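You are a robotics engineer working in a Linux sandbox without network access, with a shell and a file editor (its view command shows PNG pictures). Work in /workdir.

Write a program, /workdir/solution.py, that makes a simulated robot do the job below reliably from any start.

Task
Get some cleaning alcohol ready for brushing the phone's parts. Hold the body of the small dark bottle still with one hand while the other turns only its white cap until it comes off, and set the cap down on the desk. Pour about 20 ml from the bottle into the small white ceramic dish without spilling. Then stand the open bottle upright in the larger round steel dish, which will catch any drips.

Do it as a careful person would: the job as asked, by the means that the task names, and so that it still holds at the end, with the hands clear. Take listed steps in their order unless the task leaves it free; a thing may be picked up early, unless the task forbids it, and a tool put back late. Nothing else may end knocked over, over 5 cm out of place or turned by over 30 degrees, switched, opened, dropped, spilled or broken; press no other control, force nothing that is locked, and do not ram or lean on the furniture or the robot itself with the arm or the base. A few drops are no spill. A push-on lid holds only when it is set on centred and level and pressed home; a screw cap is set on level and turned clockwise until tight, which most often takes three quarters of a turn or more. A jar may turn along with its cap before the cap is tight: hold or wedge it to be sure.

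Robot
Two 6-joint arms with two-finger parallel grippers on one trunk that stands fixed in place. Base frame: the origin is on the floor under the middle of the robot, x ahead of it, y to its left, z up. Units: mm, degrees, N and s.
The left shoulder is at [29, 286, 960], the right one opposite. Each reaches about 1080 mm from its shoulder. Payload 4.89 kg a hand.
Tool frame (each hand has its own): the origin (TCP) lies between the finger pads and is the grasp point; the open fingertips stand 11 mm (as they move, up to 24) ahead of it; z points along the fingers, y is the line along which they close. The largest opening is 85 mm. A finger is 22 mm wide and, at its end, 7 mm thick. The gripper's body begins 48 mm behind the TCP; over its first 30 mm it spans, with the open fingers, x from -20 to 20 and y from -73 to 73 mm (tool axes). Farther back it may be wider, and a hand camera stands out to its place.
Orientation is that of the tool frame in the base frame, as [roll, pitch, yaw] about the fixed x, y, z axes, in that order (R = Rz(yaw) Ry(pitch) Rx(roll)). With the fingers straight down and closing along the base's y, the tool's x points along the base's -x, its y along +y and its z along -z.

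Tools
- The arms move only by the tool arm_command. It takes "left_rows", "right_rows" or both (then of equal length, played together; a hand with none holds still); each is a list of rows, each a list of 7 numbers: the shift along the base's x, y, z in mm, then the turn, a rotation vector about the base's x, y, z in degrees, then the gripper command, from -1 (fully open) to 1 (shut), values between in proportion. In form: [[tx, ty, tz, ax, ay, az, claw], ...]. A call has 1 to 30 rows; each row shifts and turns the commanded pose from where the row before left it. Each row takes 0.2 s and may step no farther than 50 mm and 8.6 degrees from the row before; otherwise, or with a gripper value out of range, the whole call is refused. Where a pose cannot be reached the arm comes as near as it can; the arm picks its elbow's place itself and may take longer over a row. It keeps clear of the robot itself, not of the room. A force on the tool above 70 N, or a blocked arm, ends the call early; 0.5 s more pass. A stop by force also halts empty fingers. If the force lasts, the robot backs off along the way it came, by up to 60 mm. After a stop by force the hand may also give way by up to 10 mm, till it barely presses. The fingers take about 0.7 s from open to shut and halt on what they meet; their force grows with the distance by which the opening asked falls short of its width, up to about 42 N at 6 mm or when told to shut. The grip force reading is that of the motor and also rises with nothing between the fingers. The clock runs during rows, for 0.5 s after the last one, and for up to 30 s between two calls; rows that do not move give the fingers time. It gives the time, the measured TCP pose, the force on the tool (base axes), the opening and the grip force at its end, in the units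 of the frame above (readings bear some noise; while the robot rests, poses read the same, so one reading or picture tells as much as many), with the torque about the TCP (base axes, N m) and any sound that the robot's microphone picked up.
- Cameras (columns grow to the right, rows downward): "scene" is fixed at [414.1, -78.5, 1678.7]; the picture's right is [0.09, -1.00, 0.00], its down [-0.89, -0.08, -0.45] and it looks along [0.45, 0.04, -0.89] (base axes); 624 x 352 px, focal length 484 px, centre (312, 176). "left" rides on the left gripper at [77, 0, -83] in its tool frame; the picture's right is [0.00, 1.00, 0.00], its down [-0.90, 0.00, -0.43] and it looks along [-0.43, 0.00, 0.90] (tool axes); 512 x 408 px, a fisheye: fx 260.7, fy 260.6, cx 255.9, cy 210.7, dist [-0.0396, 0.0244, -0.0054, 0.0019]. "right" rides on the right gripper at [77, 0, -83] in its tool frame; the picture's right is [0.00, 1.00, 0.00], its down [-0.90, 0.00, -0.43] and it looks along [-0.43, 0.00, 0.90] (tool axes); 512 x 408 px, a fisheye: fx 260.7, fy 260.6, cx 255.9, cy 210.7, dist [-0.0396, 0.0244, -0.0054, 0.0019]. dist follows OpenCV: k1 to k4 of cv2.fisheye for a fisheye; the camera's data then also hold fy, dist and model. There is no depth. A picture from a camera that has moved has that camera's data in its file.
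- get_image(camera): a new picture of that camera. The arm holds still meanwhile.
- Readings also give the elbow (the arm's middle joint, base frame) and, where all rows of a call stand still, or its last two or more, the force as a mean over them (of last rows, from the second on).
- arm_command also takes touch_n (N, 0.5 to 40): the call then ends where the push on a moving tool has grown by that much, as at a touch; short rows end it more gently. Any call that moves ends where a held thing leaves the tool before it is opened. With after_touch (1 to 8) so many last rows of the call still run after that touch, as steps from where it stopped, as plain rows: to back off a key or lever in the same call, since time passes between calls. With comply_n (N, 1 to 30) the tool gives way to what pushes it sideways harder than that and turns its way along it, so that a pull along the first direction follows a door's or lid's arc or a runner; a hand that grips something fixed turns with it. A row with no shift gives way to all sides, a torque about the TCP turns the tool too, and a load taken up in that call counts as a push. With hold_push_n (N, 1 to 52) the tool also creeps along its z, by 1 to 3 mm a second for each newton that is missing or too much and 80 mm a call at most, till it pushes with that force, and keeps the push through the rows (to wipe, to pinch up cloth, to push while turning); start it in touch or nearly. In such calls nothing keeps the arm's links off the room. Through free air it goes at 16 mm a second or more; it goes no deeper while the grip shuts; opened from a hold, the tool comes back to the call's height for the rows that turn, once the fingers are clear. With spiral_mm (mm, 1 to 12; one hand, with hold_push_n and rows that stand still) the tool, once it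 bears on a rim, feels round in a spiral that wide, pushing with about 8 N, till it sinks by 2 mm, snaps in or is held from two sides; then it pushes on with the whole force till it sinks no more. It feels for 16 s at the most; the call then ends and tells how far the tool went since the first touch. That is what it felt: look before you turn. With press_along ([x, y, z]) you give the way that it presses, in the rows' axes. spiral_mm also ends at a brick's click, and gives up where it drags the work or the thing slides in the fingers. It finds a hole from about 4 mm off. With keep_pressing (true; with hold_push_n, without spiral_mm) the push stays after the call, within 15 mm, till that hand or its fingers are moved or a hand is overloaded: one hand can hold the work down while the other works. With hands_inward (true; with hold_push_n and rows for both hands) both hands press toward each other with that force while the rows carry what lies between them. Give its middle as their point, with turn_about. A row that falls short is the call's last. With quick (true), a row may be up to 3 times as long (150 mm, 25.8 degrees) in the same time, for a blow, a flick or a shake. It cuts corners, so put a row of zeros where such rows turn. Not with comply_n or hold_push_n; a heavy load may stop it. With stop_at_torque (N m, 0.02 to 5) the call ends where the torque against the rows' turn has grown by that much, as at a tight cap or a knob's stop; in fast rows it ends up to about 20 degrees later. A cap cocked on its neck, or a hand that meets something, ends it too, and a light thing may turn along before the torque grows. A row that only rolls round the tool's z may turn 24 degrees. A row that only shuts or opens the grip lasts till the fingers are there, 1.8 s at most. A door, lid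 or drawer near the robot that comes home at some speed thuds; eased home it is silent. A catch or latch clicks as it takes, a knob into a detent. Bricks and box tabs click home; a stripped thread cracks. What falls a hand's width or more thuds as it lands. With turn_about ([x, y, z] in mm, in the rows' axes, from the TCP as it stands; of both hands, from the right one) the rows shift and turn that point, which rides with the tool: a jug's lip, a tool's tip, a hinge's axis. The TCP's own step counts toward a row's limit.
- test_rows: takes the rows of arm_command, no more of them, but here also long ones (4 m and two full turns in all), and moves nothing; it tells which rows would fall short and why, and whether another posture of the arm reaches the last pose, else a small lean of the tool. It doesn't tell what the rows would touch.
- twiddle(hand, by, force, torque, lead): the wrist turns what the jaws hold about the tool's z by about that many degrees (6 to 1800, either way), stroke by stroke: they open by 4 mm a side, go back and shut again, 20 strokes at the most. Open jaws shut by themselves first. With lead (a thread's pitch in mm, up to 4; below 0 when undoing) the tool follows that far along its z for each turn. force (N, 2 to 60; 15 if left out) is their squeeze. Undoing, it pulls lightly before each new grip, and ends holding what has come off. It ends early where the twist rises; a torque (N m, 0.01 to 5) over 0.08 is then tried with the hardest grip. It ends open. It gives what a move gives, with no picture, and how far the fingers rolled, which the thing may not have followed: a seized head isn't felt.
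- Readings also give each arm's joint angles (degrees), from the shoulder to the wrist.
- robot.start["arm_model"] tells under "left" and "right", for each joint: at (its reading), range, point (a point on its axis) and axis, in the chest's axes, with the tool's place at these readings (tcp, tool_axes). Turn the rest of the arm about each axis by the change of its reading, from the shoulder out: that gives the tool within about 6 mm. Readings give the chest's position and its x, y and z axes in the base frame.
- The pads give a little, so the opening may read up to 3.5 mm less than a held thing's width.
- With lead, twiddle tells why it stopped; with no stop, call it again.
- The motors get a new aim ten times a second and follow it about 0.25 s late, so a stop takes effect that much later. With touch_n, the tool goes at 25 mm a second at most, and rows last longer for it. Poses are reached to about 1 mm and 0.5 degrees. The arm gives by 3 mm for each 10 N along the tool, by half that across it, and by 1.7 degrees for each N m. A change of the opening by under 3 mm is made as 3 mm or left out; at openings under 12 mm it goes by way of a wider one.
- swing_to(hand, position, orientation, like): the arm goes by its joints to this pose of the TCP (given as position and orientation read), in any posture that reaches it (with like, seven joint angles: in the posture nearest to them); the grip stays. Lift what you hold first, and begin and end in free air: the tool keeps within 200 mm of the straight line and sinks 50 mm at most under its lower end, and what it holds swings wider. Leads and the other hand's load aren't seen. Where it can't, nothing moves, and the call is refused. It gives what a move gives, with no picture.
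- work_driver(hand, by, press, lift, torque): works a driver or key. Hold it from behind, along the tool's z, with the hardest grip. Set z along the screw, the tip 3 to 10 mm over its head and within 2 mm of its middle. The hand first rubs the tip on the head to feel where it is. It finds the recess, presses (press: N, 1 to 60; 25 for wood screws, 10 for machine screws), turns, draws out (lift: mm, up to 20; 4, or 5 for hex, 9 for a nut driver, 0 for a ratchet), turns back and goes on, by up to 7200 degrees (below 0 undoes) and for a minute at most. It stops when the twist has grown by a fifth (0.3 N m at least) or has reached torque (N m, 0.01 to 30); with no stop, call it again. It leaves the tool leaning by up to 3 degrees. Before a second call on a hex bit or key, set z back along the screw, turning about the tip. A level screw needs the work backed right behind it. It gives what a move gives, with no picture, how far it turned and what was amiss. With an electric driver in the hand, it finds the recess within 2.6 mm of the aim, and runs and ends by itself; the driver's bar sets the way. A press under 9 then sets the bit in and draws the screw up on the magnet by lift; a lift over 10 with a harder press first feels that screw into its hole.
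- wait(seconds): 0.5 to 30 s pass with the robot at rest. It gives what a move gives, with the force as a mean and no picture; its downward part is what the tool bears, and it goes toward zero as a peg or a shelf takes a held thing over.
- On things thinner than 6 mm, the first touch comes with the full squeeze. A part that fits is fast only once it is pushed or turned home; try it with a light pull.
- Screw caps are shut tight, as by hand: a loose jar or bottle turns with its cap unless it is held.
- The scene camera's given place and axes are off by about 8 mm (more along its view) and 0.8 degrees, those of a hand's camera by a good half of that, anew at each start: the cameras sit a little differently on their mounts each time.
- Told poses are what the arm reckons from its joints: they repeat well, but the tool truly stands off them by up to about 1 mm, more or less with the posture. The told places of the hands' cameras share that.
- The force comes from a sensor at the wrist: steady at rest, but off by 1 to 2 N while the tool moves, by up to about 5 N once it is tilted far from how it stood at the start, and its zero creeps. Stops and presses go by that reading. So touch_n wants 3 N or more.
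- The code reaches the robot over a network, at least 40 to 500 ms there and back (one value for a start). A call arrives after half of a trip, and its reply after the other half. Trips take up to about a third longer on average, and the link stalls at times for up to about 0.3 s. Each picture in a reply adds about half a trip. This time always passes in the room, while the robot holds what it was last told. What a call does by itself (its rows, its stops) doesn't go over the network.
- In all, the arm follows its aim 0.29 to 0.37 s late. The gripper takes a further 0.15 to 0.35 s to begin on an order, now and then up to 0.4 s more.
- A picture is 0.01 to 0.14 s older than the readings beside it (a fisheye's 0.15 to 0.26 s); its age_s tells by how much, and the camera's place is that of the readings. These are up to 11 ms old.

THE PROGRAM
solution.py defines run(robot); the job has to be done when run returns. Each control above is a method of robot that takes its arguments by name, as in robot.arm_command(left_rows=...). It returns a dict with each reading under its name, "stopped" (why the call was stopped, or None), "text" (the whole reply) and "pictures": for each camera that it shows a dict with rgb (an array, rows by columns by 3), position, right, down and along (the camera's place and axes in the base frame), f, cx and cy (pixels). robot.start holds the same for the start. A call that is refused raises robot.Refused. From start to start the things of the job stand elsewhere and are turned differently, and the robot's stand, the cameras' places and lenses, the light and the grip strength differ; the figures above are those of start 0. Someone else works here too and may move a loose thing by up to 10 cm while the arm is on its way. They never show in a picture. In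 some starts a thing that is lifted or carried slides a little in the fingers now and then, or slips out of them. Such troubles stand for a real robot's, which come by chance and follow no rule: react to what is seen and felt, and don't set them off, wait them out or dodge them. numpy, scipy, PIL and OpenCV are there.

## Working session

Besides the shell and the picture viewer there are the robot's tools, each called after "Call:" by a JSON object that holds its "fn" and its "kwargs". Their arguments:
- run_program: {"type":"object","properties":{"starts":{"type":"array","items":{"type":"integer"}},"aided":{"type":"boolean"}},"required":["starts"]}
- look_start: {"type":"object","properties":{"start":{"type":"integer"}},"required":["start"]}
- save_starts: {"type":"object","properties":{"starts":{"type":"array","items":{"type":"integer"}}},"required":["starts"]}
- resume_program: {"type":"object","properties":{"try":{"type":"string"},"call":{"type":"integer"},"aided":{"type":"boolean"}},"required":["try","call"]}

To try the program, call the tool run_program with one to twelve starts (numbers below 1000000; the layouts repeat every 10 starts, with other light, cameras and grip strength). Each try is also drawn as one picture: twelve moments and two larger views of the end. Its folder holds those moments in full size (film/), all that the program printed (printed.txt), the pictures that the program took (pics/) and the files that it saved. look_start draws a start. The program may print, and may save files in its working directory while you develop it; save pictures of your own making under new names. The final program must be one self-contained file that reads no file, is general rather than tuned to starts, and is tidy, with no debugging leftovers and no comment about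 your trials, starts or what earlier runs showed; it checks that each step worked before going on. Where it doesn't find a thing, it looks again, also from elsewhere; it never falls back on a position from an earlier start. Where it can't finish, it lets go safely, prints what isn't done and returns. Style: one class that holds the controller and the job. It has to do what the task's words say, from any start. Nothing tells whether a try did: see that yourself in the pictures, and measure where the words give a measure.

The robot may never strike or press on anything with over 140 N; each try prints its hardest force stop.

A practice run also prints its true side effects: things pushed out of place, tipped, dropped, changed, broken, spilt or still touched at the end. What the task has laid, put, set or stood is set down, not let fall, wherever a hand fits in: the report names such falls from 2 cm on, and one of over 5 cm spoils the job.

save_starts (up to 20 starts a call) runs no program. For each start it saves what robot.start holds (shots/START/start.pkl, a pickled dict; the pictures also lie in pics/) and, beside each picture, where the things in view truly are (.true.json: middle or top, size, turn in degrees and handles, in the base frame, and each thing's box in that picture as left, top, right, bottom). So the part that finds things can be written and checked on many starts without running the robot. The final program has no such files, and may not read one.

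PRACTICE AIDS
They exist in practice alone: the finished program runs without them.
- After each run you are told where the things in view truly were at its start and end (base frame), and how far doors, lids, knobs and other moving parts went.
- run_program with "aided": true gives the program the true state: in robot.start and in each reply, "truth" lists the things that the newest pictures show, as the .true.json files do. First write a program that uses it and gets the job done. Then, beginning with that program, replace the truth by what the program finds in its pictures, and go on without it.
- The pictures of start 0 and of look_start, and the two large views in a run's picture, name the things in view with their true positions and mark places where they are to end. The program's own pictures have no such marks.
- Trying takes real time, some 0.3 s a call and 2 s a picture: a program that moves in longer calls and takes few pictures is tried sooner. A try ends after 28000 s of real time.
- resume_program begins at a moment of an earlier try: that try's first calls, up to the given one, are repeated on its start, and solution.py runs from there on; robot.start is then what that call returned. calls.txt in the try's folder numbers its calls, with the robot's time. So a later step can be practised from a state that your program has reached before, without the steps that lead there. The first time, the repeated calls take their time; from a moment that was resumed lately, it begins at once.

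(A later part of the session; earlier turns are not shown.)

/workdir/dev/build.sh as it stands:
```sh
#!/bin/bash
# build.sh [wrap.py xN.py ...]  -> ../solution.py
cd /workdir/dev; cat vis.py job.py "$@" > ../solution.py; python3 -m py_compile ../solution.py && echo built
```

View /workdir/m.png

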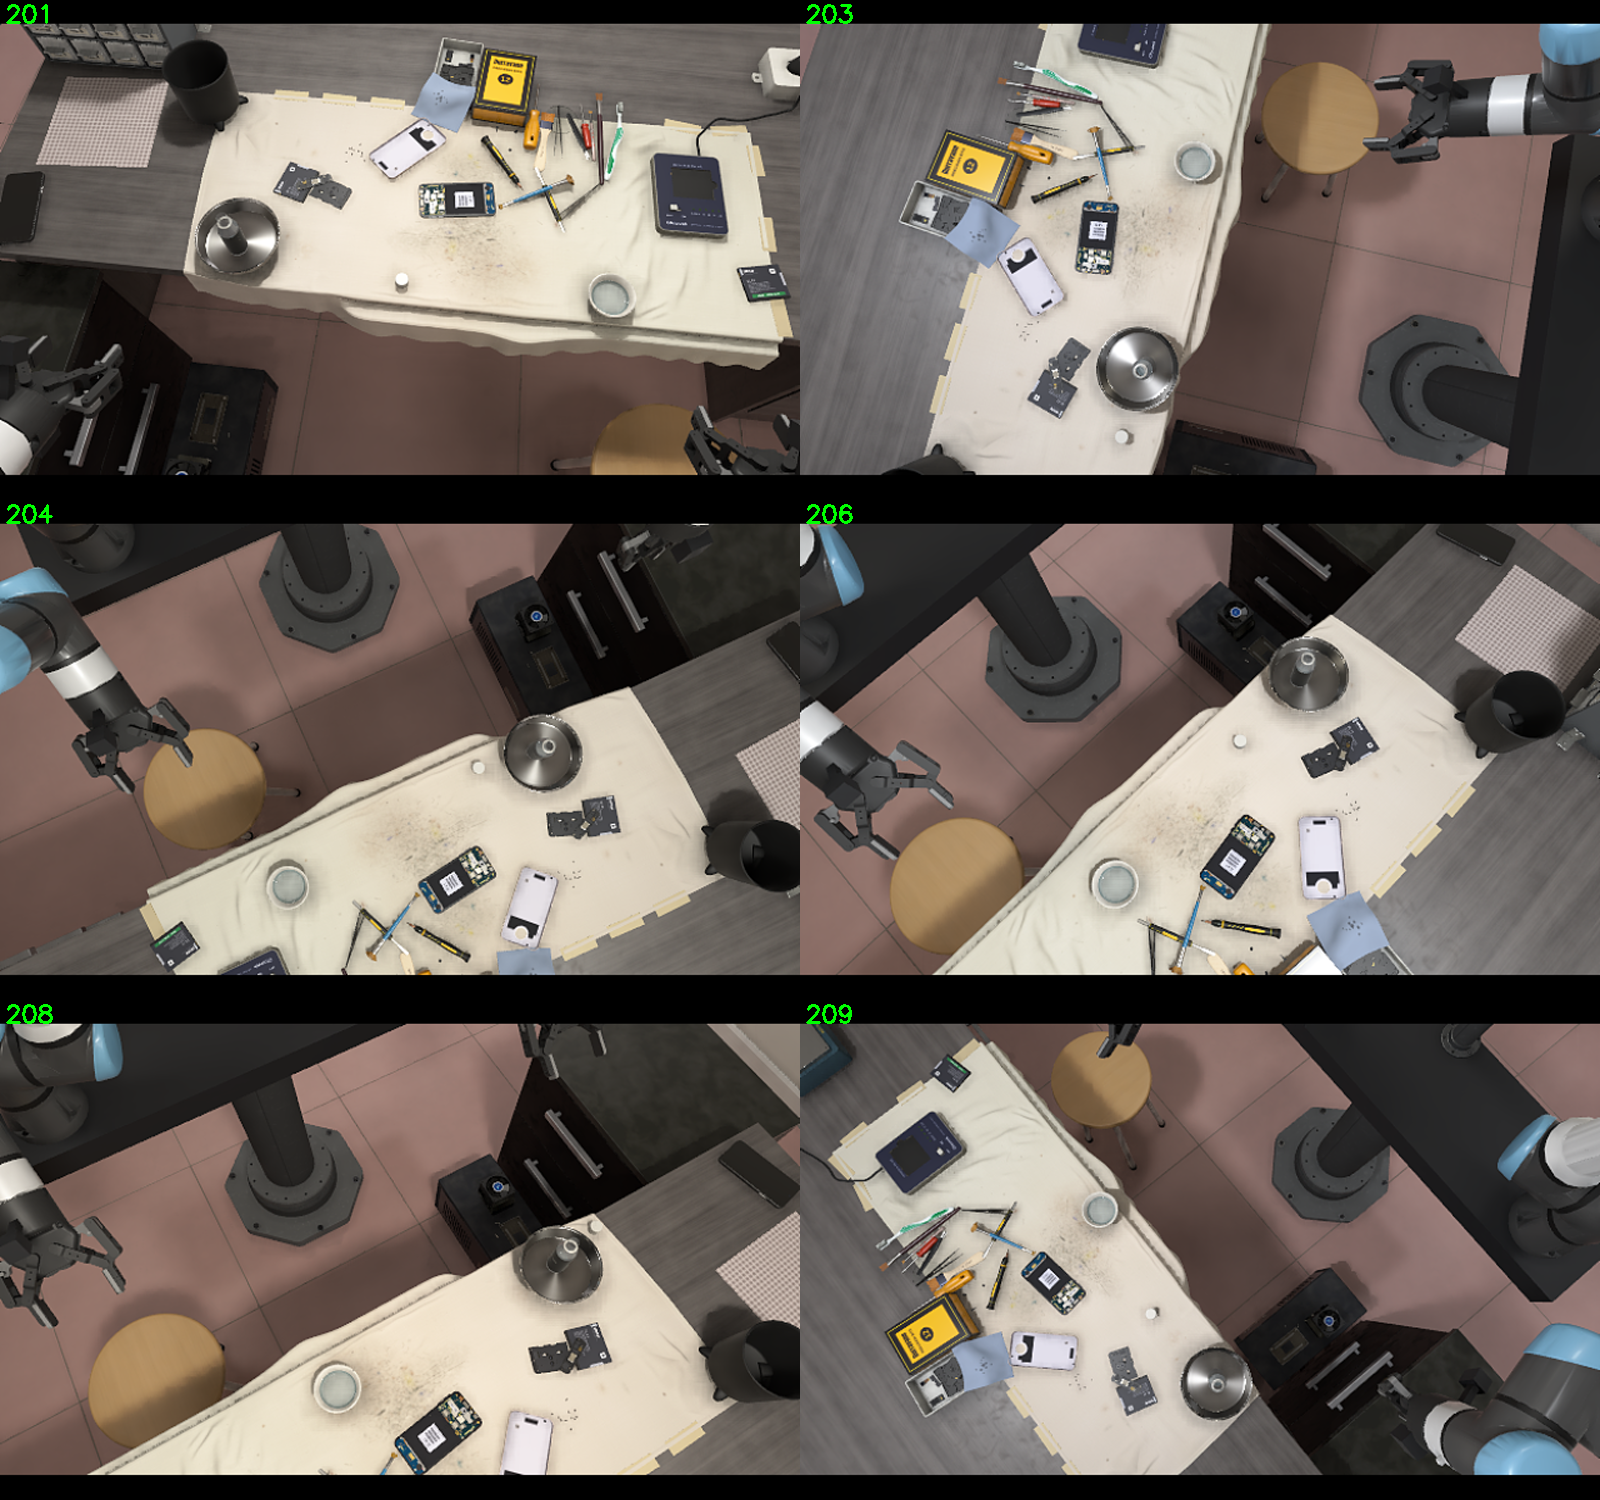

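Call:
{"fn": "run_program", "kwargs": {"starts": [3110,3221,3332,3443,3554,3665,3776,3887,3998,4109,4217,4328]}}

```text
start 3110: the program ran to its end; ended at 210 s after 122 calls; force stops 0; side effects: none; picture: runs/021_start3110/film.png
truly, at the start (base frame, mm): alcohol bottle middle [841.0, -53.0, 806.0], turned 113.0 degrees; small wash dish middle [782.0, -264.0, 765.0], turned -15.0 degrees; steel parts dish middle [825.0, 181.0, 771.0], turned 18.0 degrees; bottle cap middle [841.0, -53.0, 857.0], turned 113.0 degrees
truly, at the end (base frame, mm): alcohol bottle middle [816.0, 175.0, 820.0], turned 117.0 degrees; small wash dish middle [782.0, -264.0, 765.0], turned -15.0 degrees; steel parts dish middle [825.0, 181.0, 771.0], turned 18.0 degrees; bottle cap middle [814.0, 303.0, 759.0], turned -60.0 degrees; new phone battery middle [850.0, -650.0, 753.0], turned -78.0 degrees
truly, parts that move: curved tweezers leg turns from 0 (shut) to 6 (open) degrees: -0 at the start, -0 to -0 on the way, -0 at the end; screwdriver swivel turns from 0 (shut) to 360 (open) degrees: 0 at the start, 0 to 0 on the way, 0 at the end; long volume key slides from 0 (shut) to 1 (open) mm: -0 at the start, -0 to -0 on the way, -0 at the end; phone power key slides from 0 (shut) to 1 (open) mm: -0 at the start, -0 to -0 on the way, -0 at the end; charger switch slides from 0 (shut) to 14 (open) mm: 0 at the start, 0 to 0 on the way, 0 at the end
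By the level in the bottle, 21.4 ml are poured.
The open bottle stands in the steel dish.

start 3221: the program ran to its end; ended at 269 s after 153 calls; force stops 0; side effects: none; picture: runs/021_start3221/film.png
truly, at the start (base frame, mm): alcohol bottle middle [860.0, -130.0, 806.0], turned 110.0 degrees; small wash dish middle [839.0, -331.0, 765.0], turned -82.0 degrees; steel parts dish middle [879.0, 324.0, 771.0], turned -174.0 degrees; bottle cap middle [860.0, -130.0, 857.0], turned 110.0 degrees
truly, at the end (base frame, mm): alcohol bottle middle [867.0, 322.0, 820.0], turned 132.0 degrees; small wash dish middle [839.0, -331.0, 765.0], turned -82.0 degrees; steel parts dish middle [879.0, 324.0, 771.0], turned -174.0 degrees
truly, parts that move: curved tweezers leg turns from 0 (shut) to 6 (open) degrees: -0 at the start, -0 to -0 on the way, -0 at the end; charger switch slides from 0 (shut) to 14 (open) mm: 0 at the start, 0 to 0 on the way, 0 at the end; screwdriver swivel turns from 0 (shut) to 360 (open) degrees: 0 at the start, 0 to 0 on the way, 0 at the end; straight tweezers leg turns from 0 (shut) to 8 (open) degrees: -0 at the start, -0 to -0 on the way, -0 at the end; long volume key slides from 0 (shut) to 1 (open) mm: -0 at the start, -0 to -0 on the way, -0 at the end; phone power key slides from 0 (shut) to 1 (open) mm: -0 at the start, -0 to -0 on the way, -0 at the end
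By the level in the bottle, 19.9 ml are poured.
The open bottle stands in the steel dish.

start 3332: the program ran to its end; ended at 189 s after 115 calls; force stops 0; side effects: none; picture: runs/021_start3332/film.png
truly, at the start (base frame, mm): alcohol bottle middle [762.0, -42.0, 806.0], turned -130.0 degrees; small wash dish middle [826.0, -213.0, 765.0], turned 60.0 degrees; steel parts dish middle [819.0, 242.0, 771.0], turned -75.0 degrees; bottle cap middle [762.0, -42.0, 857.0], turned -130.0 degrees
truly, at the end (base frame, mm): alcohol bottle middle [806.0, 232.0, 820.0], turned -121.0 degrees; small wash dish middle [826.0, -213.0, 765.0], turned 60.0 degrees; steel parts dish middle [819.0, 242.0, 771.0], turned -75.0 degrees; bottle cap middle [812.0, 116.0, 759.0], turned 49.0 degrees; new phone battery middle [850.0, -650.0, 753.0], turned -78.0 degrees
truly, parts that move: curved tweezers leg turns from 0 (shut) to 6 (open) degrees: -0 at the start, -0 to -0 on the way, -0 at the end; screwdriver swivel turns from 0 (shut) to 360 (open) degrees: 0 at the start, 0 to 0 on the way, 0 at the end; long volume key slides from 0 (shut) to 1 (open) mm: -0 at the start, -0 to -0 on the way, -0 at the end; phone power key slides from 0 (shut) to 1 (open) mm: -0 at the start, -0 to -0 on the way, -0 at the end
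By the level in the bottle, 18.7 ml are poured.
The open bottle stands in the steel dish.

start 3443: the program ran to its end; ended at 199 s after 119 calls; force stops 0; side effects: none; picture: runs/021_start3443/film.png
truly, at the start (base frame, mm): alcohol bottle middle [841.0, -153.0, 806.0], turned -39.0 degrees; small wash dish middle [858.0, -343.0, 765.0], turned 96.0 degrees; steel parts dish middle [871.0, 64.0, 771.0], turned 112.0 degrees; bottle cap middle [841.0, -153.0, 857.0], turned -39.0 degrees
truly, at the end (base frame, mm): alcohol bottle middle [860.0, 58.0, 820.0], turned -27.0 degrees; small wash dish middle [858.0, -343.0, 765.0], turned 96.0 degrees; steel parts dish middle [871.0, 64.0, 771.0], turned 112.0 degrees; bottle cap middle [869.0, 189.0, 759.0], turned 144.0 degrees
truly, parts that move: curved tweezers leg turns from 0 (shut) to 6 (open) degrees: -0 at the start, -0 to -0 on the way, -0 at the end; screwdriver swivel turns from 0 (shut) to 360 (open) degrees: 0 at the start, 0 to 0 on the way, 0 at the end; long volume key slides from 0 (shut) to 1 (open) mm: -0 at the start, -0 to -0 on the way, -0 at the end; phone power key slides from 0 (shut) to 1 (open) mm: -0 at the start, -0 to -0 on the way, -0 at the end; charger switch slides from 0 (shut) to 14 (open) mm: 0 at the start, 0 to 0 on the way, 0 at the end; straight tweezers leg turns from 0 (shut) to 8 (open) degrees: -0 at the start, -0 to -0 on the way, -0 at the end; broad tweezers leg turns from 0 (shut) to 4 (open) degrees: -0 at the start, -0 to -0 on the way, -0 at the end
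By the level in the bottle, 21.4 ml are poured.
The open bottle stands in the steel dish.

start 3554: the program ran to its end; ended at 287 s after 160 calls; force stops 0; side effects: none; picture: runs/021_start3554/film.png
truly, at the start (base frame, mm): alcohol bottle middle [818.0, -46.0, 806.0], turned -2.0 degrees; small wash dish middle [837.0, -354.0, 765.0], turned 84.0 degrees; steel parts dish middle [810.0, 191.0, 771.0], turned -72.0 degrees; bottle cap middle [818.0, -46.0, 857.0], turned -2.0 degrees
truly, at the end (base frame, mm): alcohol bottle middle [800.0, 189.0, 820.0], turned 24.0 degrees; small wash dish middle [837.0, -354.0, 765.0], turned 84.0 degrees; steel parts dish middle [810.0, 191.0, 771.0], turned -72.0 degrees; new phone battery middle [850.0, -600.0, 753.0], turned -78.0 degrees
truly, parts that move: curved tweezers leg turns from 0 (shut) to 6 (open) degrees: -0 at the start, -0 to -0 on the way, -0 at the end; screwdriver swivel turns from 0 (shut) to 360 (open) degrees: 0 at the start, 0 to 0 on the way, 0 at the end; charger switch slides from 0 (shut) to 14 (open) mm: 0 at the start, 0 to 0 on the way, 0 at the end; straight tweezers leg turns from 0 (shut) to 8 (open) degrees: -0 at the start, -0 to -0 on the way, -0 at the end; phone power key slides from 0 (shut) to 1 (open) mm: -0 at the start, -0 to -0 on the way, -0 at the end; long volume key slides from 0 (shut) to 1 (open) mm: -0 at the start, -0 to -0 on the way, -0 at the end; broad tweezers leg turns from 0 (shut) to 4 (open) degrees: -0 at the start, -0 to -0 on the way, -0 at the end
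By the level in the bottle, 18.2 ml are poured.
Trouble in standing the bottle in the steel dish: the bottle has slid too far in the fingers
The open bottle stands in the steel dish.

start 3665: the program ran to its end; ended at 204 s after 121 calls; force stops 0; side effects: none; picture: runs/021_start3665/film.png
truly, at the start (base frame, mm): alcohol bottle middle [820.0, 22.0, 806.0], turned -78.0 degrees; small wash dish middle [751.0, -277.0, 765.0], turned 71.0 degrees; steel parts dish middle [776.0, 228.0, 771.0], turned 84.0 degrees; bottle cap middle [820.0, 22.0, 857.0], turned -78.0 degrees
truly, at the end (base frame, mm): alcohol bottle middle [769.0, 224.0, 820.0], turned -65.0 degrees; small wash dish middle [751.0, -277.0, 765.0], turned 71.0 degrees; steel parts dish middle [776.0, 228.0, 771.0], turned 84.0 degrees; bottle cap middle [743.0, 109.0, 759.0], turned 102.0 degrees; curved tweezers middle [921.0, -380.0, 758.0], turned 138.0 degrees; customer phone middle [810.0, 660.0, 754.0], turned -78.0 degrees; curved tweezers leg middle [930.0, -379.0, 756.0], turned to -0.0 degrees (shut 0.0, open 6.0); metal spudger middle [931.0, -330.0, 754.0], turned -158.0 degrees; charger switch middle [925.0, -549.0, 770.0], slid to 0.0 (shut 0.0, open 14.0); blue double brush middle [938.0, -303.0, 759.0], turned -63.0 degrees
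truly, parts that move: curved tweezers leg turns from 0 (shut) to 6 (open) degrees: -0 at the start, -0 to -0 on the way, -0 at the end; charger switch slides from 0 (shut) to 14 (open) mm: 0 at the start, 0 to 0 on the way, 0 at the end; screwdriver swivel turns from 0 (shut) to 360 (open) degrees: 0 at the start, 0 to 0 on the way, 0 at the end; long volume key slides from 0 (shut) to 1 (open) mm: -0 at the start, -0 to -0 on the way, -0 at the end; phone power key slides from 0 (shut) to 1 (open) mm: -0 at the start, -0 to -0 on the way, -0 at the end; straight tweezers leg turns from 0 (shut) to 8 (open) degrees: -0 at the start, -0 to -0 on the way, -0 at the end
By the level in the bottle, 18.9 ml are poured.
The open bottle stands in the steel dish.

start 3776: the program ran to its end; ended at 232 s after 145 calls; force stops 0; side effects: none; picture: runs/021_start3776/film.png
truly, at the start (base frame, mm): alcohol bottle middle [826.0, -62.0, 806.0], turned -102.0 degrees; small wash dish middle [796.0, -291.0, 765.0], turned -112.0 degrees; steel parts dish middle [774.0, 224.0, 771.0], turned 7.0 degrees; bottle cap middle [826.0, -62.0, 857.0], turned -102.0 degrees
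truly, at the end (base frame, mm): alcohol bottle middle [763.0, 218.0, 820.0], turned -93.0 degrees; small wash dish middle [796.0, -291.0, 765.0], turned -112.0 degrees; steel parts dish middle [774.0, 224.0, 771.0], turned 7.0 degrees; new phone battery middle [800.0, -650.0, 753.0], turned -78.0 degrees; charger switch middle [925.0, -499.0, 770.0], slid to 0.0 (shut 0.0, open 14.0); curved tweezers middle [921.0, -330.0, 758.0], turned 138.0 degrees; curved tweezers leg middle [930.0, -329.0, 756.0], turned to -0.0 degrees (shut 0.0, open 6.0); metal spudger middle [931.0, -280.0, 754.0], turned -158.0 degrees
truly, parts that move: charger switch slides from 0 (shut) to 14 (open) mm: 0 at the start, 0 to 0 on the way, 0 at the end; curved tweezers leg turns from 0 (shut) to 6 (open) degrees: -0 at the start, -0 to -0 on the way, -0 at the end; screwdriver swivel turns from 0 (shut) to 360 (open) degrees: 0 at the start, 0 to 0 on the way, 0 at the end; phone power key slides from 0 (shut) to 1 (open) mm: -0 at the start, -0 to -0 on the way, -0 at the end; straight tweezers leg turns from 0 (shut) to 8 (open) degrees: -0 at the start, -0 to -0 on the way, -0 at the end; long volume key slides from 0 (shut) to 1 (open) mm: -0 at the start, -0 to -0 on the way, -0 at the end; broad tweezers leg turns from 0 (shut) to 4 (open) degrees: -0 at the start, -0 to -0 on the way, -0 at the end
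Trouble in taking the cap off: the bottle has slid too far in the fingers
By the level in the bottle, 17.9 ml are poured.
The open bottle stands in the steel dish.

start 3887: the program ran to its end; ended at 352 s after 208 calls; force stops 0; side effects: none; picture: runs/021_start3887/film.png
truly, at the start (base frame, mm): alcohol bottle middle [902.0, 218.0, 806.0], turned 113.0 degrees; small wash dish middle [882.0, -239.0, 765.0], turned 100.0 degrees; steel parts dish middle [866.0, 340.0, 771.0], turned 82.0 degrees
truly, at the end (base frame, mm): alcohol bottle middle [856.0, 339.0, 820.0], turned 128.0 degrees; small wash dish middle [882.0, -239.0, 765.0], turned 100.0 degrees; steel parts dish middle [866.0, 340.0, 771.0], turned 82.0 degrees; bottle cap middle [831.0, 221.0, 759.0], turned -76.0 degrees
truly, parts that move: screwdriver swivel turns from 0 (shut) to 360 (open) degrees: 0 at the start, 0 to 0 on the way, 0 at the end; long volume key slides from 0 (shut) to 1 (open) mm: -0 at the start, -0 to -0 on the way, -0 at the end; phone power key slides from 0 (shut) to 1 (open) mm: -0 at the start, -0 to -0 on the way, -0 at the end; curved tweezers leg turns from 0 (shut) to 6 (open) degrees: -0 at the start, -0 to -0 on the way, -0 at the end; straight tweezers leg turns from 0 (shut) to 8 (open) degrees: -0 at the start, -0 to -0 on the way, -0 at the end; broad tweezers leg turns from 0 (shut) to 4 (open) degrees: -0 at the start, -0 to -0 on the way, -0 at the end; charger switch slides from 0 (shut) to 14 (open) mm: 0 at the start, 0 to 0 on the way, 0 at the end
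Trouble in setting the cap down: the bottle has slid too far in the fingers
By the level in the bottle, 19.9 ml are poured.
The open bottle stands in the steel dish.

start 3998: the program ran to its end; ended at 254 s after 143 calls; force stops 0; side effects: none; picture: runs/021_start3998/film.png
truly, at the start (base frame, mm): alcohol bottle middle [770.0, 90.0, 806.0], turned -60.0 degrees; small wash dish middle [817.0, -170.0, 765.0], turned -164.0 degrees; steel parts dish middle [825.0, 283.0, 771.0], turned -104.0 degrees; bottle cap middle [770.0, 90.0, 857.0], turned -60.0 degrees
truly, at the end (base frame, mm): alcohol bottle middle [813.0, 283.0, 820.0], turned -49.0 degrees; small wash dish middle [817.0, -170.0, 765.0], turned -164.0 degrees; steel parts dish middle [825.0, 283.0, 771.0], turned -104.0 degrees; new phone battery middle [850.0, -600.0, 753.0], turned -78.0 degrees; bottle cap middle [926.0, 390.0, 759.0], turned 121.0 degrees
truly, parts that move: curved tweezers leg turns from 0 (shut) to 6 (open) degrees: -0 at the start, -0 to -0 on the way, -0 at the end; screwdriver swivel turns from 0 (shut) to 360 (open) degrees: 0 at the start, 0 to 0 on the way, 0 at the end; long volume key slides from 0 (shut) to 1 (open) mm: -0 at the start, -0 to -0 on the way, -0 at the end; phone power key slides from 0 (shut) to 1 (open) mm: -0 at the start, -0 to -0 on the way, -0 at the end; straight tweezers leg turns from 0 (shut) to 8 (open) degrees: -0 at the start, -0 to -0 on the way, -0 at the end
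By the level in the bottle, 18.7 ml are poured.
The open bottle stands in the steel dish.

start 4109: the program ran to its end; ended at 195 s after 119 calls; force stops 0; side effects: none; picture: runs/021_start4109/film.png
truly, at the start (base frame, mm): alcohol bottle middle [843.0, 27.0, 806.0], turned -67.0 degrees; small wash dish middle [778.0, -215.0, 765.0], turned -108.0 degrees; steel parts dish middle [817.0, 234.0, 771.0], turned -93.0 degrees; bottle cap middle [843.0, 27.0, 857.0], turned -67.0 degrees
truly, at the end (base frame, mm): alcohol bottle middle [807.0, 222.0, 820.0], turned -64.0 degrees; small wash dish middle [778.0, -215.0, 765.0], turned -108.0 degrees; steel parts dish middle [817.0, 234.0, 771.0], turned -93.0 degrees; bottle cap middle [920.0, 305.0, 759.0], turned 105.0 degrees
truly, parts that move: curved tweezers leg turns from 0 (shut) to 6 (open) degrees: -0 at the start, -0 to -0 on the way, -0 at the end; screwdriver swivel turns from 0 (shut) to 360 (open) degrees: 0 at the start, 0 to 0 on the way, 0 at the end; long volume key slides from 0 (shut) to 1 (open) mm: -0 at the start, -0 to -0 on the way, -0 at the end; phone power key slides from 0 (shut) to 1 (open) mm: -0 at the start, -0 to -0 on the way, -0 at the end
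By the level in the bottle, 19.7 ml are poured.
The open bottle stands in the steel dish.

start 4217: the program ran to its end; ended at 285 s after 185 calls; force stops 0; side effects: none; picture: runs/021_start4217/film.png
truly, at the start (base frame, mm): alcohol bottle middle [902.0, 218.0, 806.0], turned 113.0 degrees; small wash dish middle [882.0, -239.0, 765.0], turned 100.0 degrees; steel parts dish middle [866.0, 340.0, 771.0], turned 82.0 degrees
truly, at the end (base frame, mm): alcohol bottle middle [855.0, 339.0, 820.0], turned 121.0 degrees; small wash dish middle [882.0, -239.0, 765.0], turned 100.0 degrees; steel parts dish middle [866.0, 340.0, 771.0], turned 82.0 degrees; bottle cap middle [864.0, 183.0, 759.0], turned -70.0 degrees
truly, parts that move: screwdriver swivel turns from 0 (shut) to 360 (open) degrees: 0 at the start, 0 to 0 on the way, 0 at the end; long volume key slides from 0 (shut) to 1 (open) mm: -0 at the start, -0 to -0 on the way, -0 at the end; phone power key slides from 0 (shut) to 1 (open) mm: -0 at the start, -0 to -0 on the way, -0 at the end; curved tweezers leg turns from 0 (shut) to 6 (open) degrees: -0 at the start, -0 to -0 on the way, -0 at the end; straight tweezers leg turns from 0 (shut) to 8 (open) degrees: -0 at the start, -0 to -0 on the way, -0 at the end; charger switch slides from 0 (shut) to 14 (open) mm: 0 at the start, 0 to 0 on the way, 0 at the end; broad tweezers leg turns from 0 (shut) to 4 (open) degrees: -0 at the start, -0 to -0 on the way, -0 at the end
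By the level in the bottle, 18.9 ml are poured.
The open bottle stands in the steel dish.

start 4328: the program ran to its end; ended at 224 s after 150 calls; force stops 0; side effects: none; picture: runs/021_start4328/film.png
truly, at the start (base frame, mm): alcohol bottle middle [770.0, 90.0, 806.0], turned -60.0 degrees; small wash dish middle [817.0, -170.0, 765.0], turned -164.0 degrees; steel parts dish middle [825.0, 283.0, 771.0], turned -104.0 degrees; bottle cap middle [770.0, 90.0, 857.0], turned -60.0 degrees
truly, at the end (base frame, mm): alcohol bottle middle [811.0, 285.0, 820.0], turned -49.0 degrees; small wash dish middle [817.0, -170.0, 765.0], turned -164.0 degrees; steel parts dish middle [825.0, 283.0, 771.0], turned -104.0 degrees; bottle cap middle [875.0, 408.0, 759.0], turned 124.0 degrees; new phone battery middle [850.0, -600.0, 753.0], turned -78.0 degrees
truly, parts that move: curved tweezers leg turns from 0 (shut) to 6 (open) degrees: -0 at the start, -0 to -0 on the way, -0 at the end; screwdriver swivel turns from 0 (shut) to 360 (open) degrees: 0 at the start, 0 to 0 on the way, 0 at the end; long volume key slides from 0 (shut) to 1 (open) mm: -0 at the start, -0 to -0 on the way, -0 at the end; phone power key slides from 0 (shut) to 1 (open) mm: -0 at the start, -0 to -0 on the way, -0 at the end; straight tweezers leg turns from 0 (shut) to 8 (open) degrees: -0 at the start, -0 to -0 on the way, -0 at the end
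By the level in the bottle, 19.0 ml are poured.
The open bottle stands in the steel dish.
```

```bash
cd /workdir; python3 - <<'E'
import cv2,glob,numpy as np
ims=[]
for d in sorted(glob.glob('runs/021_start*')):
    f=sorted(glob.glob(d+'/film/11_*.png'))[0]
    c=cv2.imread(f)[18:382]
    cv2.putText(c,d[-4:],(5,22),0,.8,(0,255,0),2); ims.append(c)
cv2.imwrite('m.png',np.vstack([np.hstack(ims[i:i+3]) for i in range(0,12,3)]))
E
```

```text
(no output)
```

View /workdir/m.png

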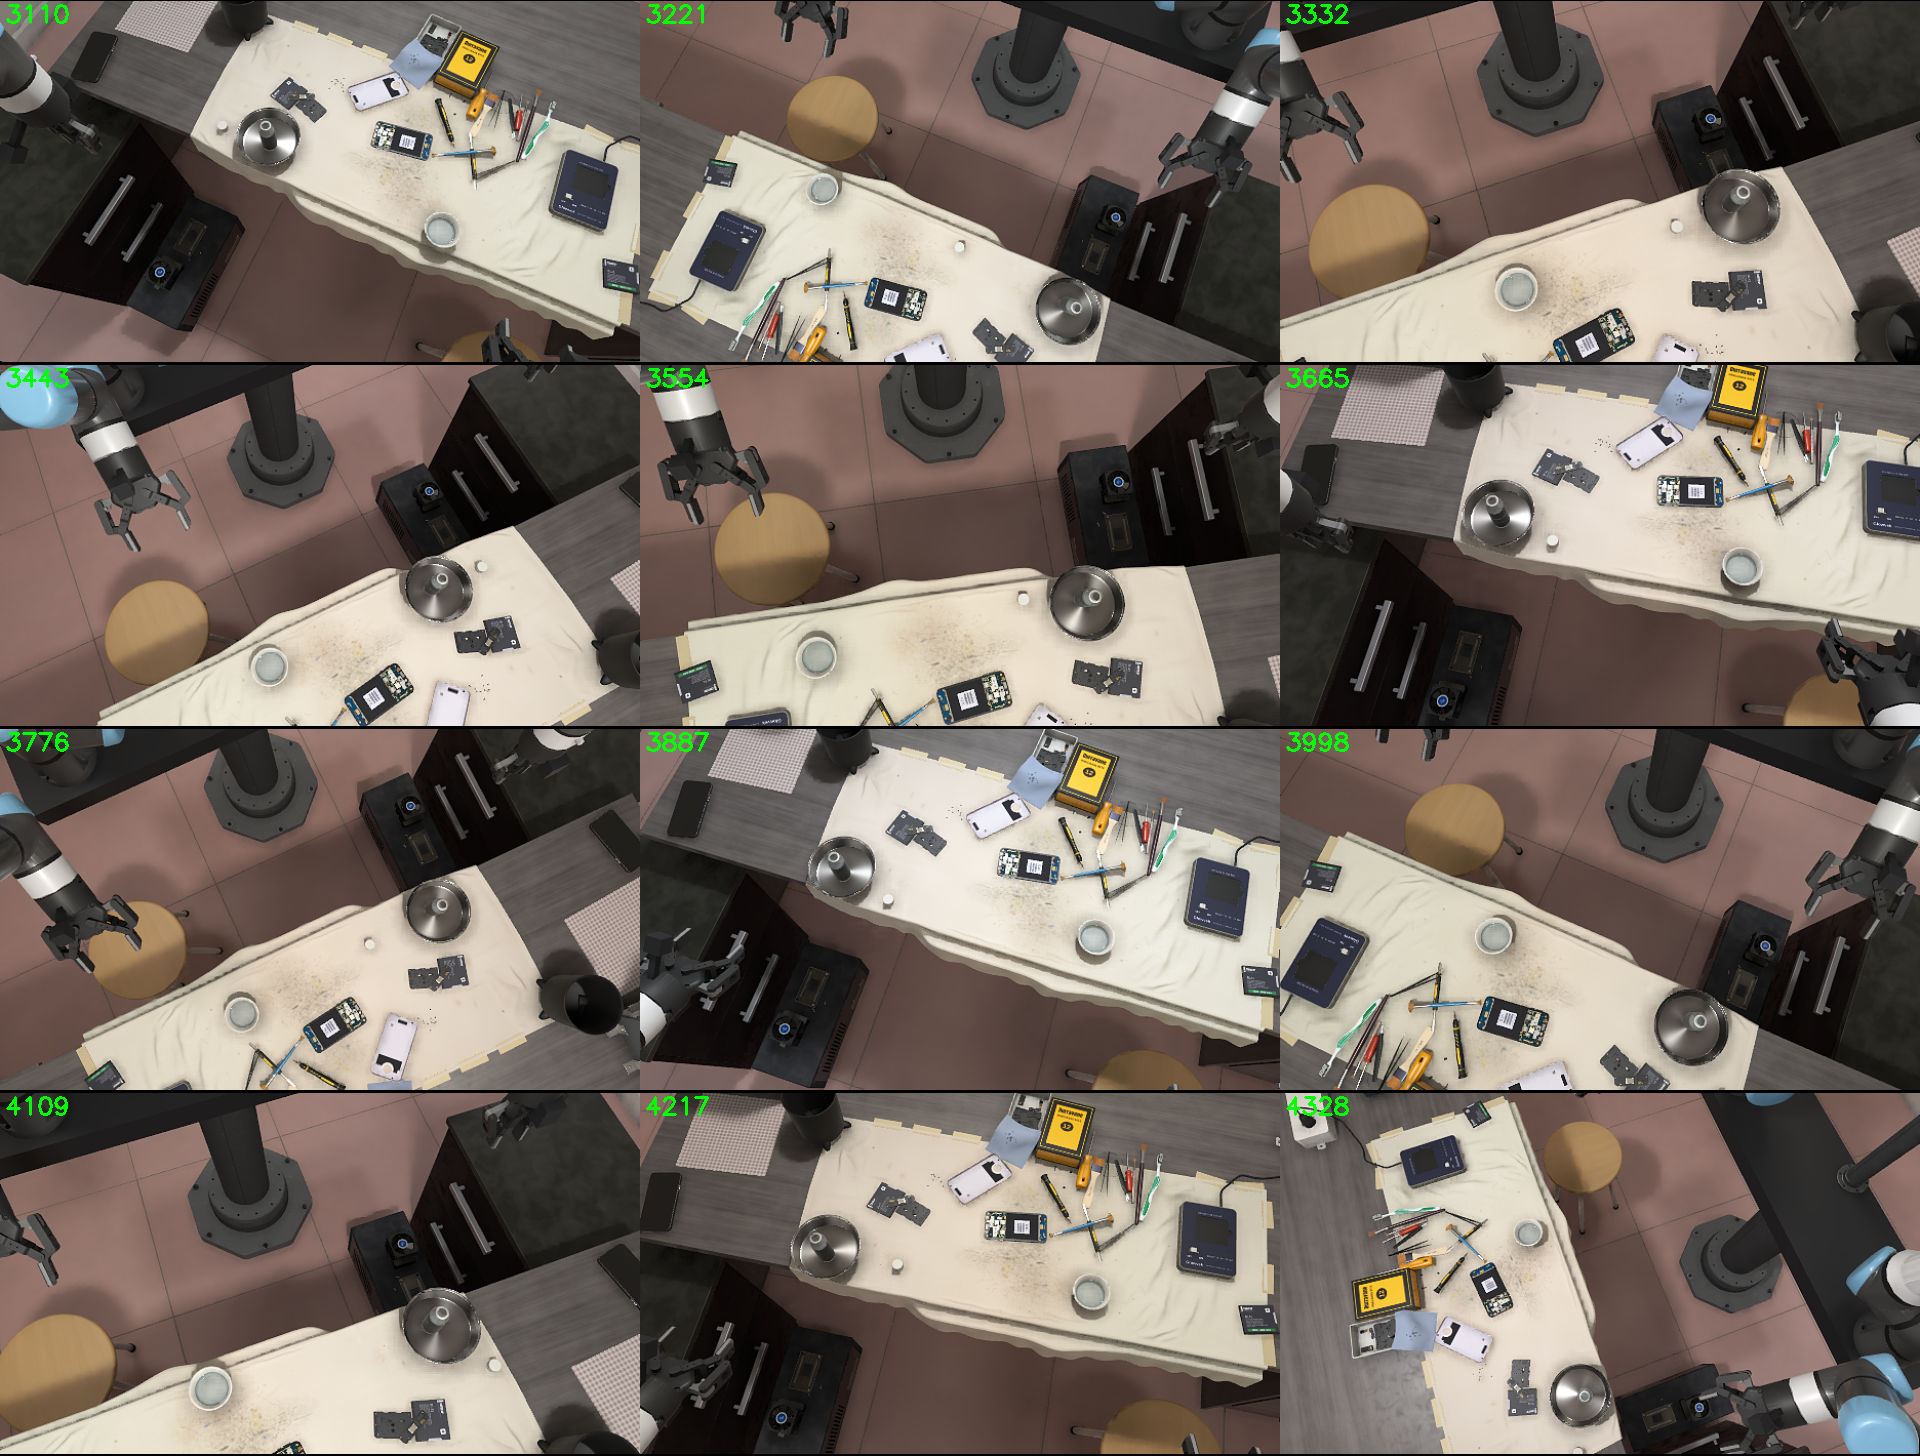

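```bash
cd /workdir; cp solution.py dev/final_clean.py; md5sum solution.py runs/021_start4328/solution.py; grep -nE "open\(|pickle|truth|imwrite|TODO|debug|trial|start [0-9]" solution.py; grep -c "^class " solution.py; grep -n "^import\|^from" solution.py; cat dev/x4.py; ls runs | grep ^019; cat runs/019_*/printed.txt | cut -c1-160
```

```text
224c03bd647605cdeafbad921edfa551  solution.py
224c03bd647605cdeafbad921edfa551  runs/021_start4328/solution.py
1
5:import itertools
7:import cv2
8:import numpy as np
9:from scipy.ndimage import map_coordinates
10:from scipy.spatial.transform import Rotation
# pretend nudges: shift believed places
def _shift(s, thing, lo=50, hi=100):
    rng = np.random.default_rng(int(s.now['time'] * 1000) + len(thing)); d = spokes(rng.uniform(0, 360)) * rng.uniform(lo, hi)
    if thing == 'bottle': d[0] *= 0.6
    s.place[thing] = s.place[thing] + d; L('NUDGE', thing, d[:2])
_sv, _ca = Dev.survey, Dev.carry
def _survey(s):
    _sv(s)
    if not hasattr(s, 'late'):
        s.late = set(['ceramic', 'steel'])
        for t in ('bottle', 'ceramic', 'steel'):
            pass
def _carry(s, goal, watch=None):
    if watch in s.late:
        s.late.discard(watch); _ca(s, goal, watch); _shift(s, watch, 30, 70); return _ca(s, goal) if False else None
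    return _ca(s, goal, watch)
Dev.survey, Dev.carry = _survey, _carry
019_start130
019_start132
019_start133
019_start135
019_start137
Done: taking the cap off
Done: setting the cap down
Trouble in pouring 20 ml into the ceramic dish: the bottle has slid too far in the fingers
The level has sunk by 19.4 ml.
Done: pouring 20 ml into the ceramic dish
Trouble in standing the bottle in the steel dish: the bottle is not seen standing in the dish
Done: standing the bottle in the steel dish
Done: taking the cap off
Done: setting the cap down
Trouble in pouring 20 ml into the ceramic dish: the bottle has slid too far in the fingers
The level has sunk by 20.7 ml.
Done: pouring 20 ml into the ceramic dish
Done: standing the bottle in the steel dish
Done: taking the cap off
Done: setting the cap down
Trouble in pouring 20 ml into the ceramic dish: the ceramic dish is not under the lip
The level has sunk by 20.0 ml.
Done: pouring 20 ml into the ceramic dish
Done: standing the bottle in the steel dish
Done: taking the cap off
Done: setting the cap down
Trouble in pouring 20 ml into the ceramic dish: the ceramic dish is not under the lip
Trouble in pouring 20 ml into the ceramic dish: the bottle has slid too far in the fingers
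The level has sunk by 19.0 ml.
Done: pouring 20 ml into the ceramic dish
Done: standing the bottle in the steel dish
Done: taking the cap off
Done: setting the cap down
Trouble in pouring 20 ml into the ceramic dish: the ceramic dish is not under the lip
Trouble in pouring 20 ml into the ceramic dish: the ceramic dish is not where it was
The level has sunk by 18.9 ml.
Done: pouring 20 ml into the ceramic dish
Trouble in standing the bottle in the steel dish: the bottle is not seen standing in the dish
Trouble in standing the bottle in the steel dish: could not close in on the bottle
Trouble in standing the bottle in the steel dish: could not close in on the bottle
Trouble in standing the bottle in the steel dish: could not close in on the bottle
Not done: standing the bottle in the steel dish
```

```bash
cd /workdir/dev; cat wrap.py | head -60; ./build.sh wrap.py x4.py
```

```text
# ================= DEV WRAPPER =================
import pickle as _pk, sys as _sys, traceback as _tb
np.set_printoptions(precision=1, suppress=True, linewidth=200)
_log = None
def L(*a):
    print(*a, file=_log); _log.flush()
_loc, _fh = locate, fit_held_bottle
def locate(thing, views, capped, near=None):
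    r = _loc(thing, views, capped, near); T = Dev.me.true(thing)
    L('   locate', thing, len(views), r[0] if r[0] is None else r[0][:2], f'{r[1]:.2f}', '' if T is None or r[0] is None else f'err {(r[0]-T)[:2]}')
    return r
def fit_held_bottle(view, hold, capped):
    r = _fh(view, hold, capped); t = Dev.me.truth.get('alcohol bottle'); f, top = held_pose(r[0])
    L('   held', r[0], f'{r[1]:.2f}', f"tilt {np.degrees(np.arccos(min(1,(view['tool']@top)[2]))):.1f}", '' if not t else f"err {view['tcp']+view['tool']@(f+56.5*top)-t['centre']} true tilt {t.get('tilt')}")
    return r
_ft = fit_thing
def fit_thing(thing, view, guess, capped):
    r = _ft(thing, view, guess, capped); T = Dev.me.true(thing)
    if _sys._getframe(1).f_code.co_name not in ('locate', '<listcomp>'): L('   fit', thing, r[0][:2], f'{r[1]:.2f}', '' if T is None else f'err {(r[0]-T)[:2]}')
    return r
_le, _fr = level_edges, fit_dish
def level_edges(view, foot, top):
    r = _le(view, foot, top); e = r[0] / np.maximum(r[1], 12); k = e.argmax(); o = np.where(np.abs(LEVELS - LEVELS[k]) > 6, e, 0)
    L(f'   LEVEL {LEVELS[k]:.1f} {e[k]:.3f} n {r[1][k]} second {LEVELS[o.argmax()]:.1f} {o.max():.3f} tilt {np.degrees(np.arccos(top[2])):.1f}'); return r
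_ns = new_spot
def new_spot(*a):
    r = _ns(*a); T = Dev.me.true('cap'); L('   CAPSPOT', r[0][:2], f'{r[1]:.3f}', '' if T is None else f"err {(r[0]-T)[:2]} {Dev.me.truth['bottle cap']}"); return r
def fit_dish(view, dish, guess):
    r = _fr(view, dish, guess); T = Dev.me.true(dish)
    if _sys._getframe(1).f_code.co_name == 'check_pour': L('   rim', r[0][:2], f'{r[1]:.2f}', '' if T is None else f'err {(r[0]-T)[:2]}')
    return r
class Dev(Job):
    def __init__(s, robot):
        Dev.me = s; s.truth = {}; s.n = 0; s.tag = ''; s.calls = 0; s.up(robot.start)
        class R:
            Refused = robot.Refused; start = robot.start
            def __getattr__(_, k):
                def f(**a):
                    s.calls += 1; r = getattr(robot, k)(**a); s.up(r); s.last = r; return r
                return f
        super().__init__(R())
    def up(s, r):
        for t in r.get('truth') or []:
            o = s.truth.get(t['name']); s.truth[t['name']] = t
            if o and 'centre' in t and t['name'] not in (['alcohol bottle'] if getattr(s, 'holder', 0) else []) + (['bottle cap'] if 'cap' not in getattr(s, 'place', {}) else []) and np.linalg.norm(np.subtract(o['centre'], t['centre'])) > 4:
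                L('MOVED', t['name'], o['centre'], t['centre'], 'call', s.calls, 't', r.get('time'))
    def true(s, thing):
        t = s.truth.get({'bottle': 'alcohol bottle', 'ceramic': 'small wash dish', 'steel': 'steel parts dish', 'cap': 'bottle cap'}[thing])
        return None if t is None else on_desk(t['centre'])
    def call(s, control, **a):
        r = super().call(control, **a)
        if control != 'wait' or r:
            h = a.get('hand') or ('left' if 'left_rows' in a else 'right'); n = s.now
            L(f"#{s.calls} t{n['time']:.0f} {_sys._getframe(2).f_code.co_name}/{_sys._getframe(3).f_code.co_name} {control[:5]} {h[0]}", np.array(n[h+'_position']), np.array(n[h+'_orientation']), 'F', np.array(n[h+'_force']), 'o', n[h+'_opening'], n[h+'_grip_force'], 'q', np.round(n[h+'_joint angles']).astype(int), r or '', s.last.get('heard') or '')
            if r or control == 'twiddle': L('      TEXT', ' '.join(x for x in n['text'].split('\n') if not x.startswith(('left_', 'right_', 'time', 'chest')))[:500])
        return r
    def look(s, hand):
        v = super().look(hand); s.n += 1; tag = s.tag or _sys._getframe(3 if _sys._getframe(2).f_code.co_name == 'check_grip' else 2).f_code.co_name
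built
```

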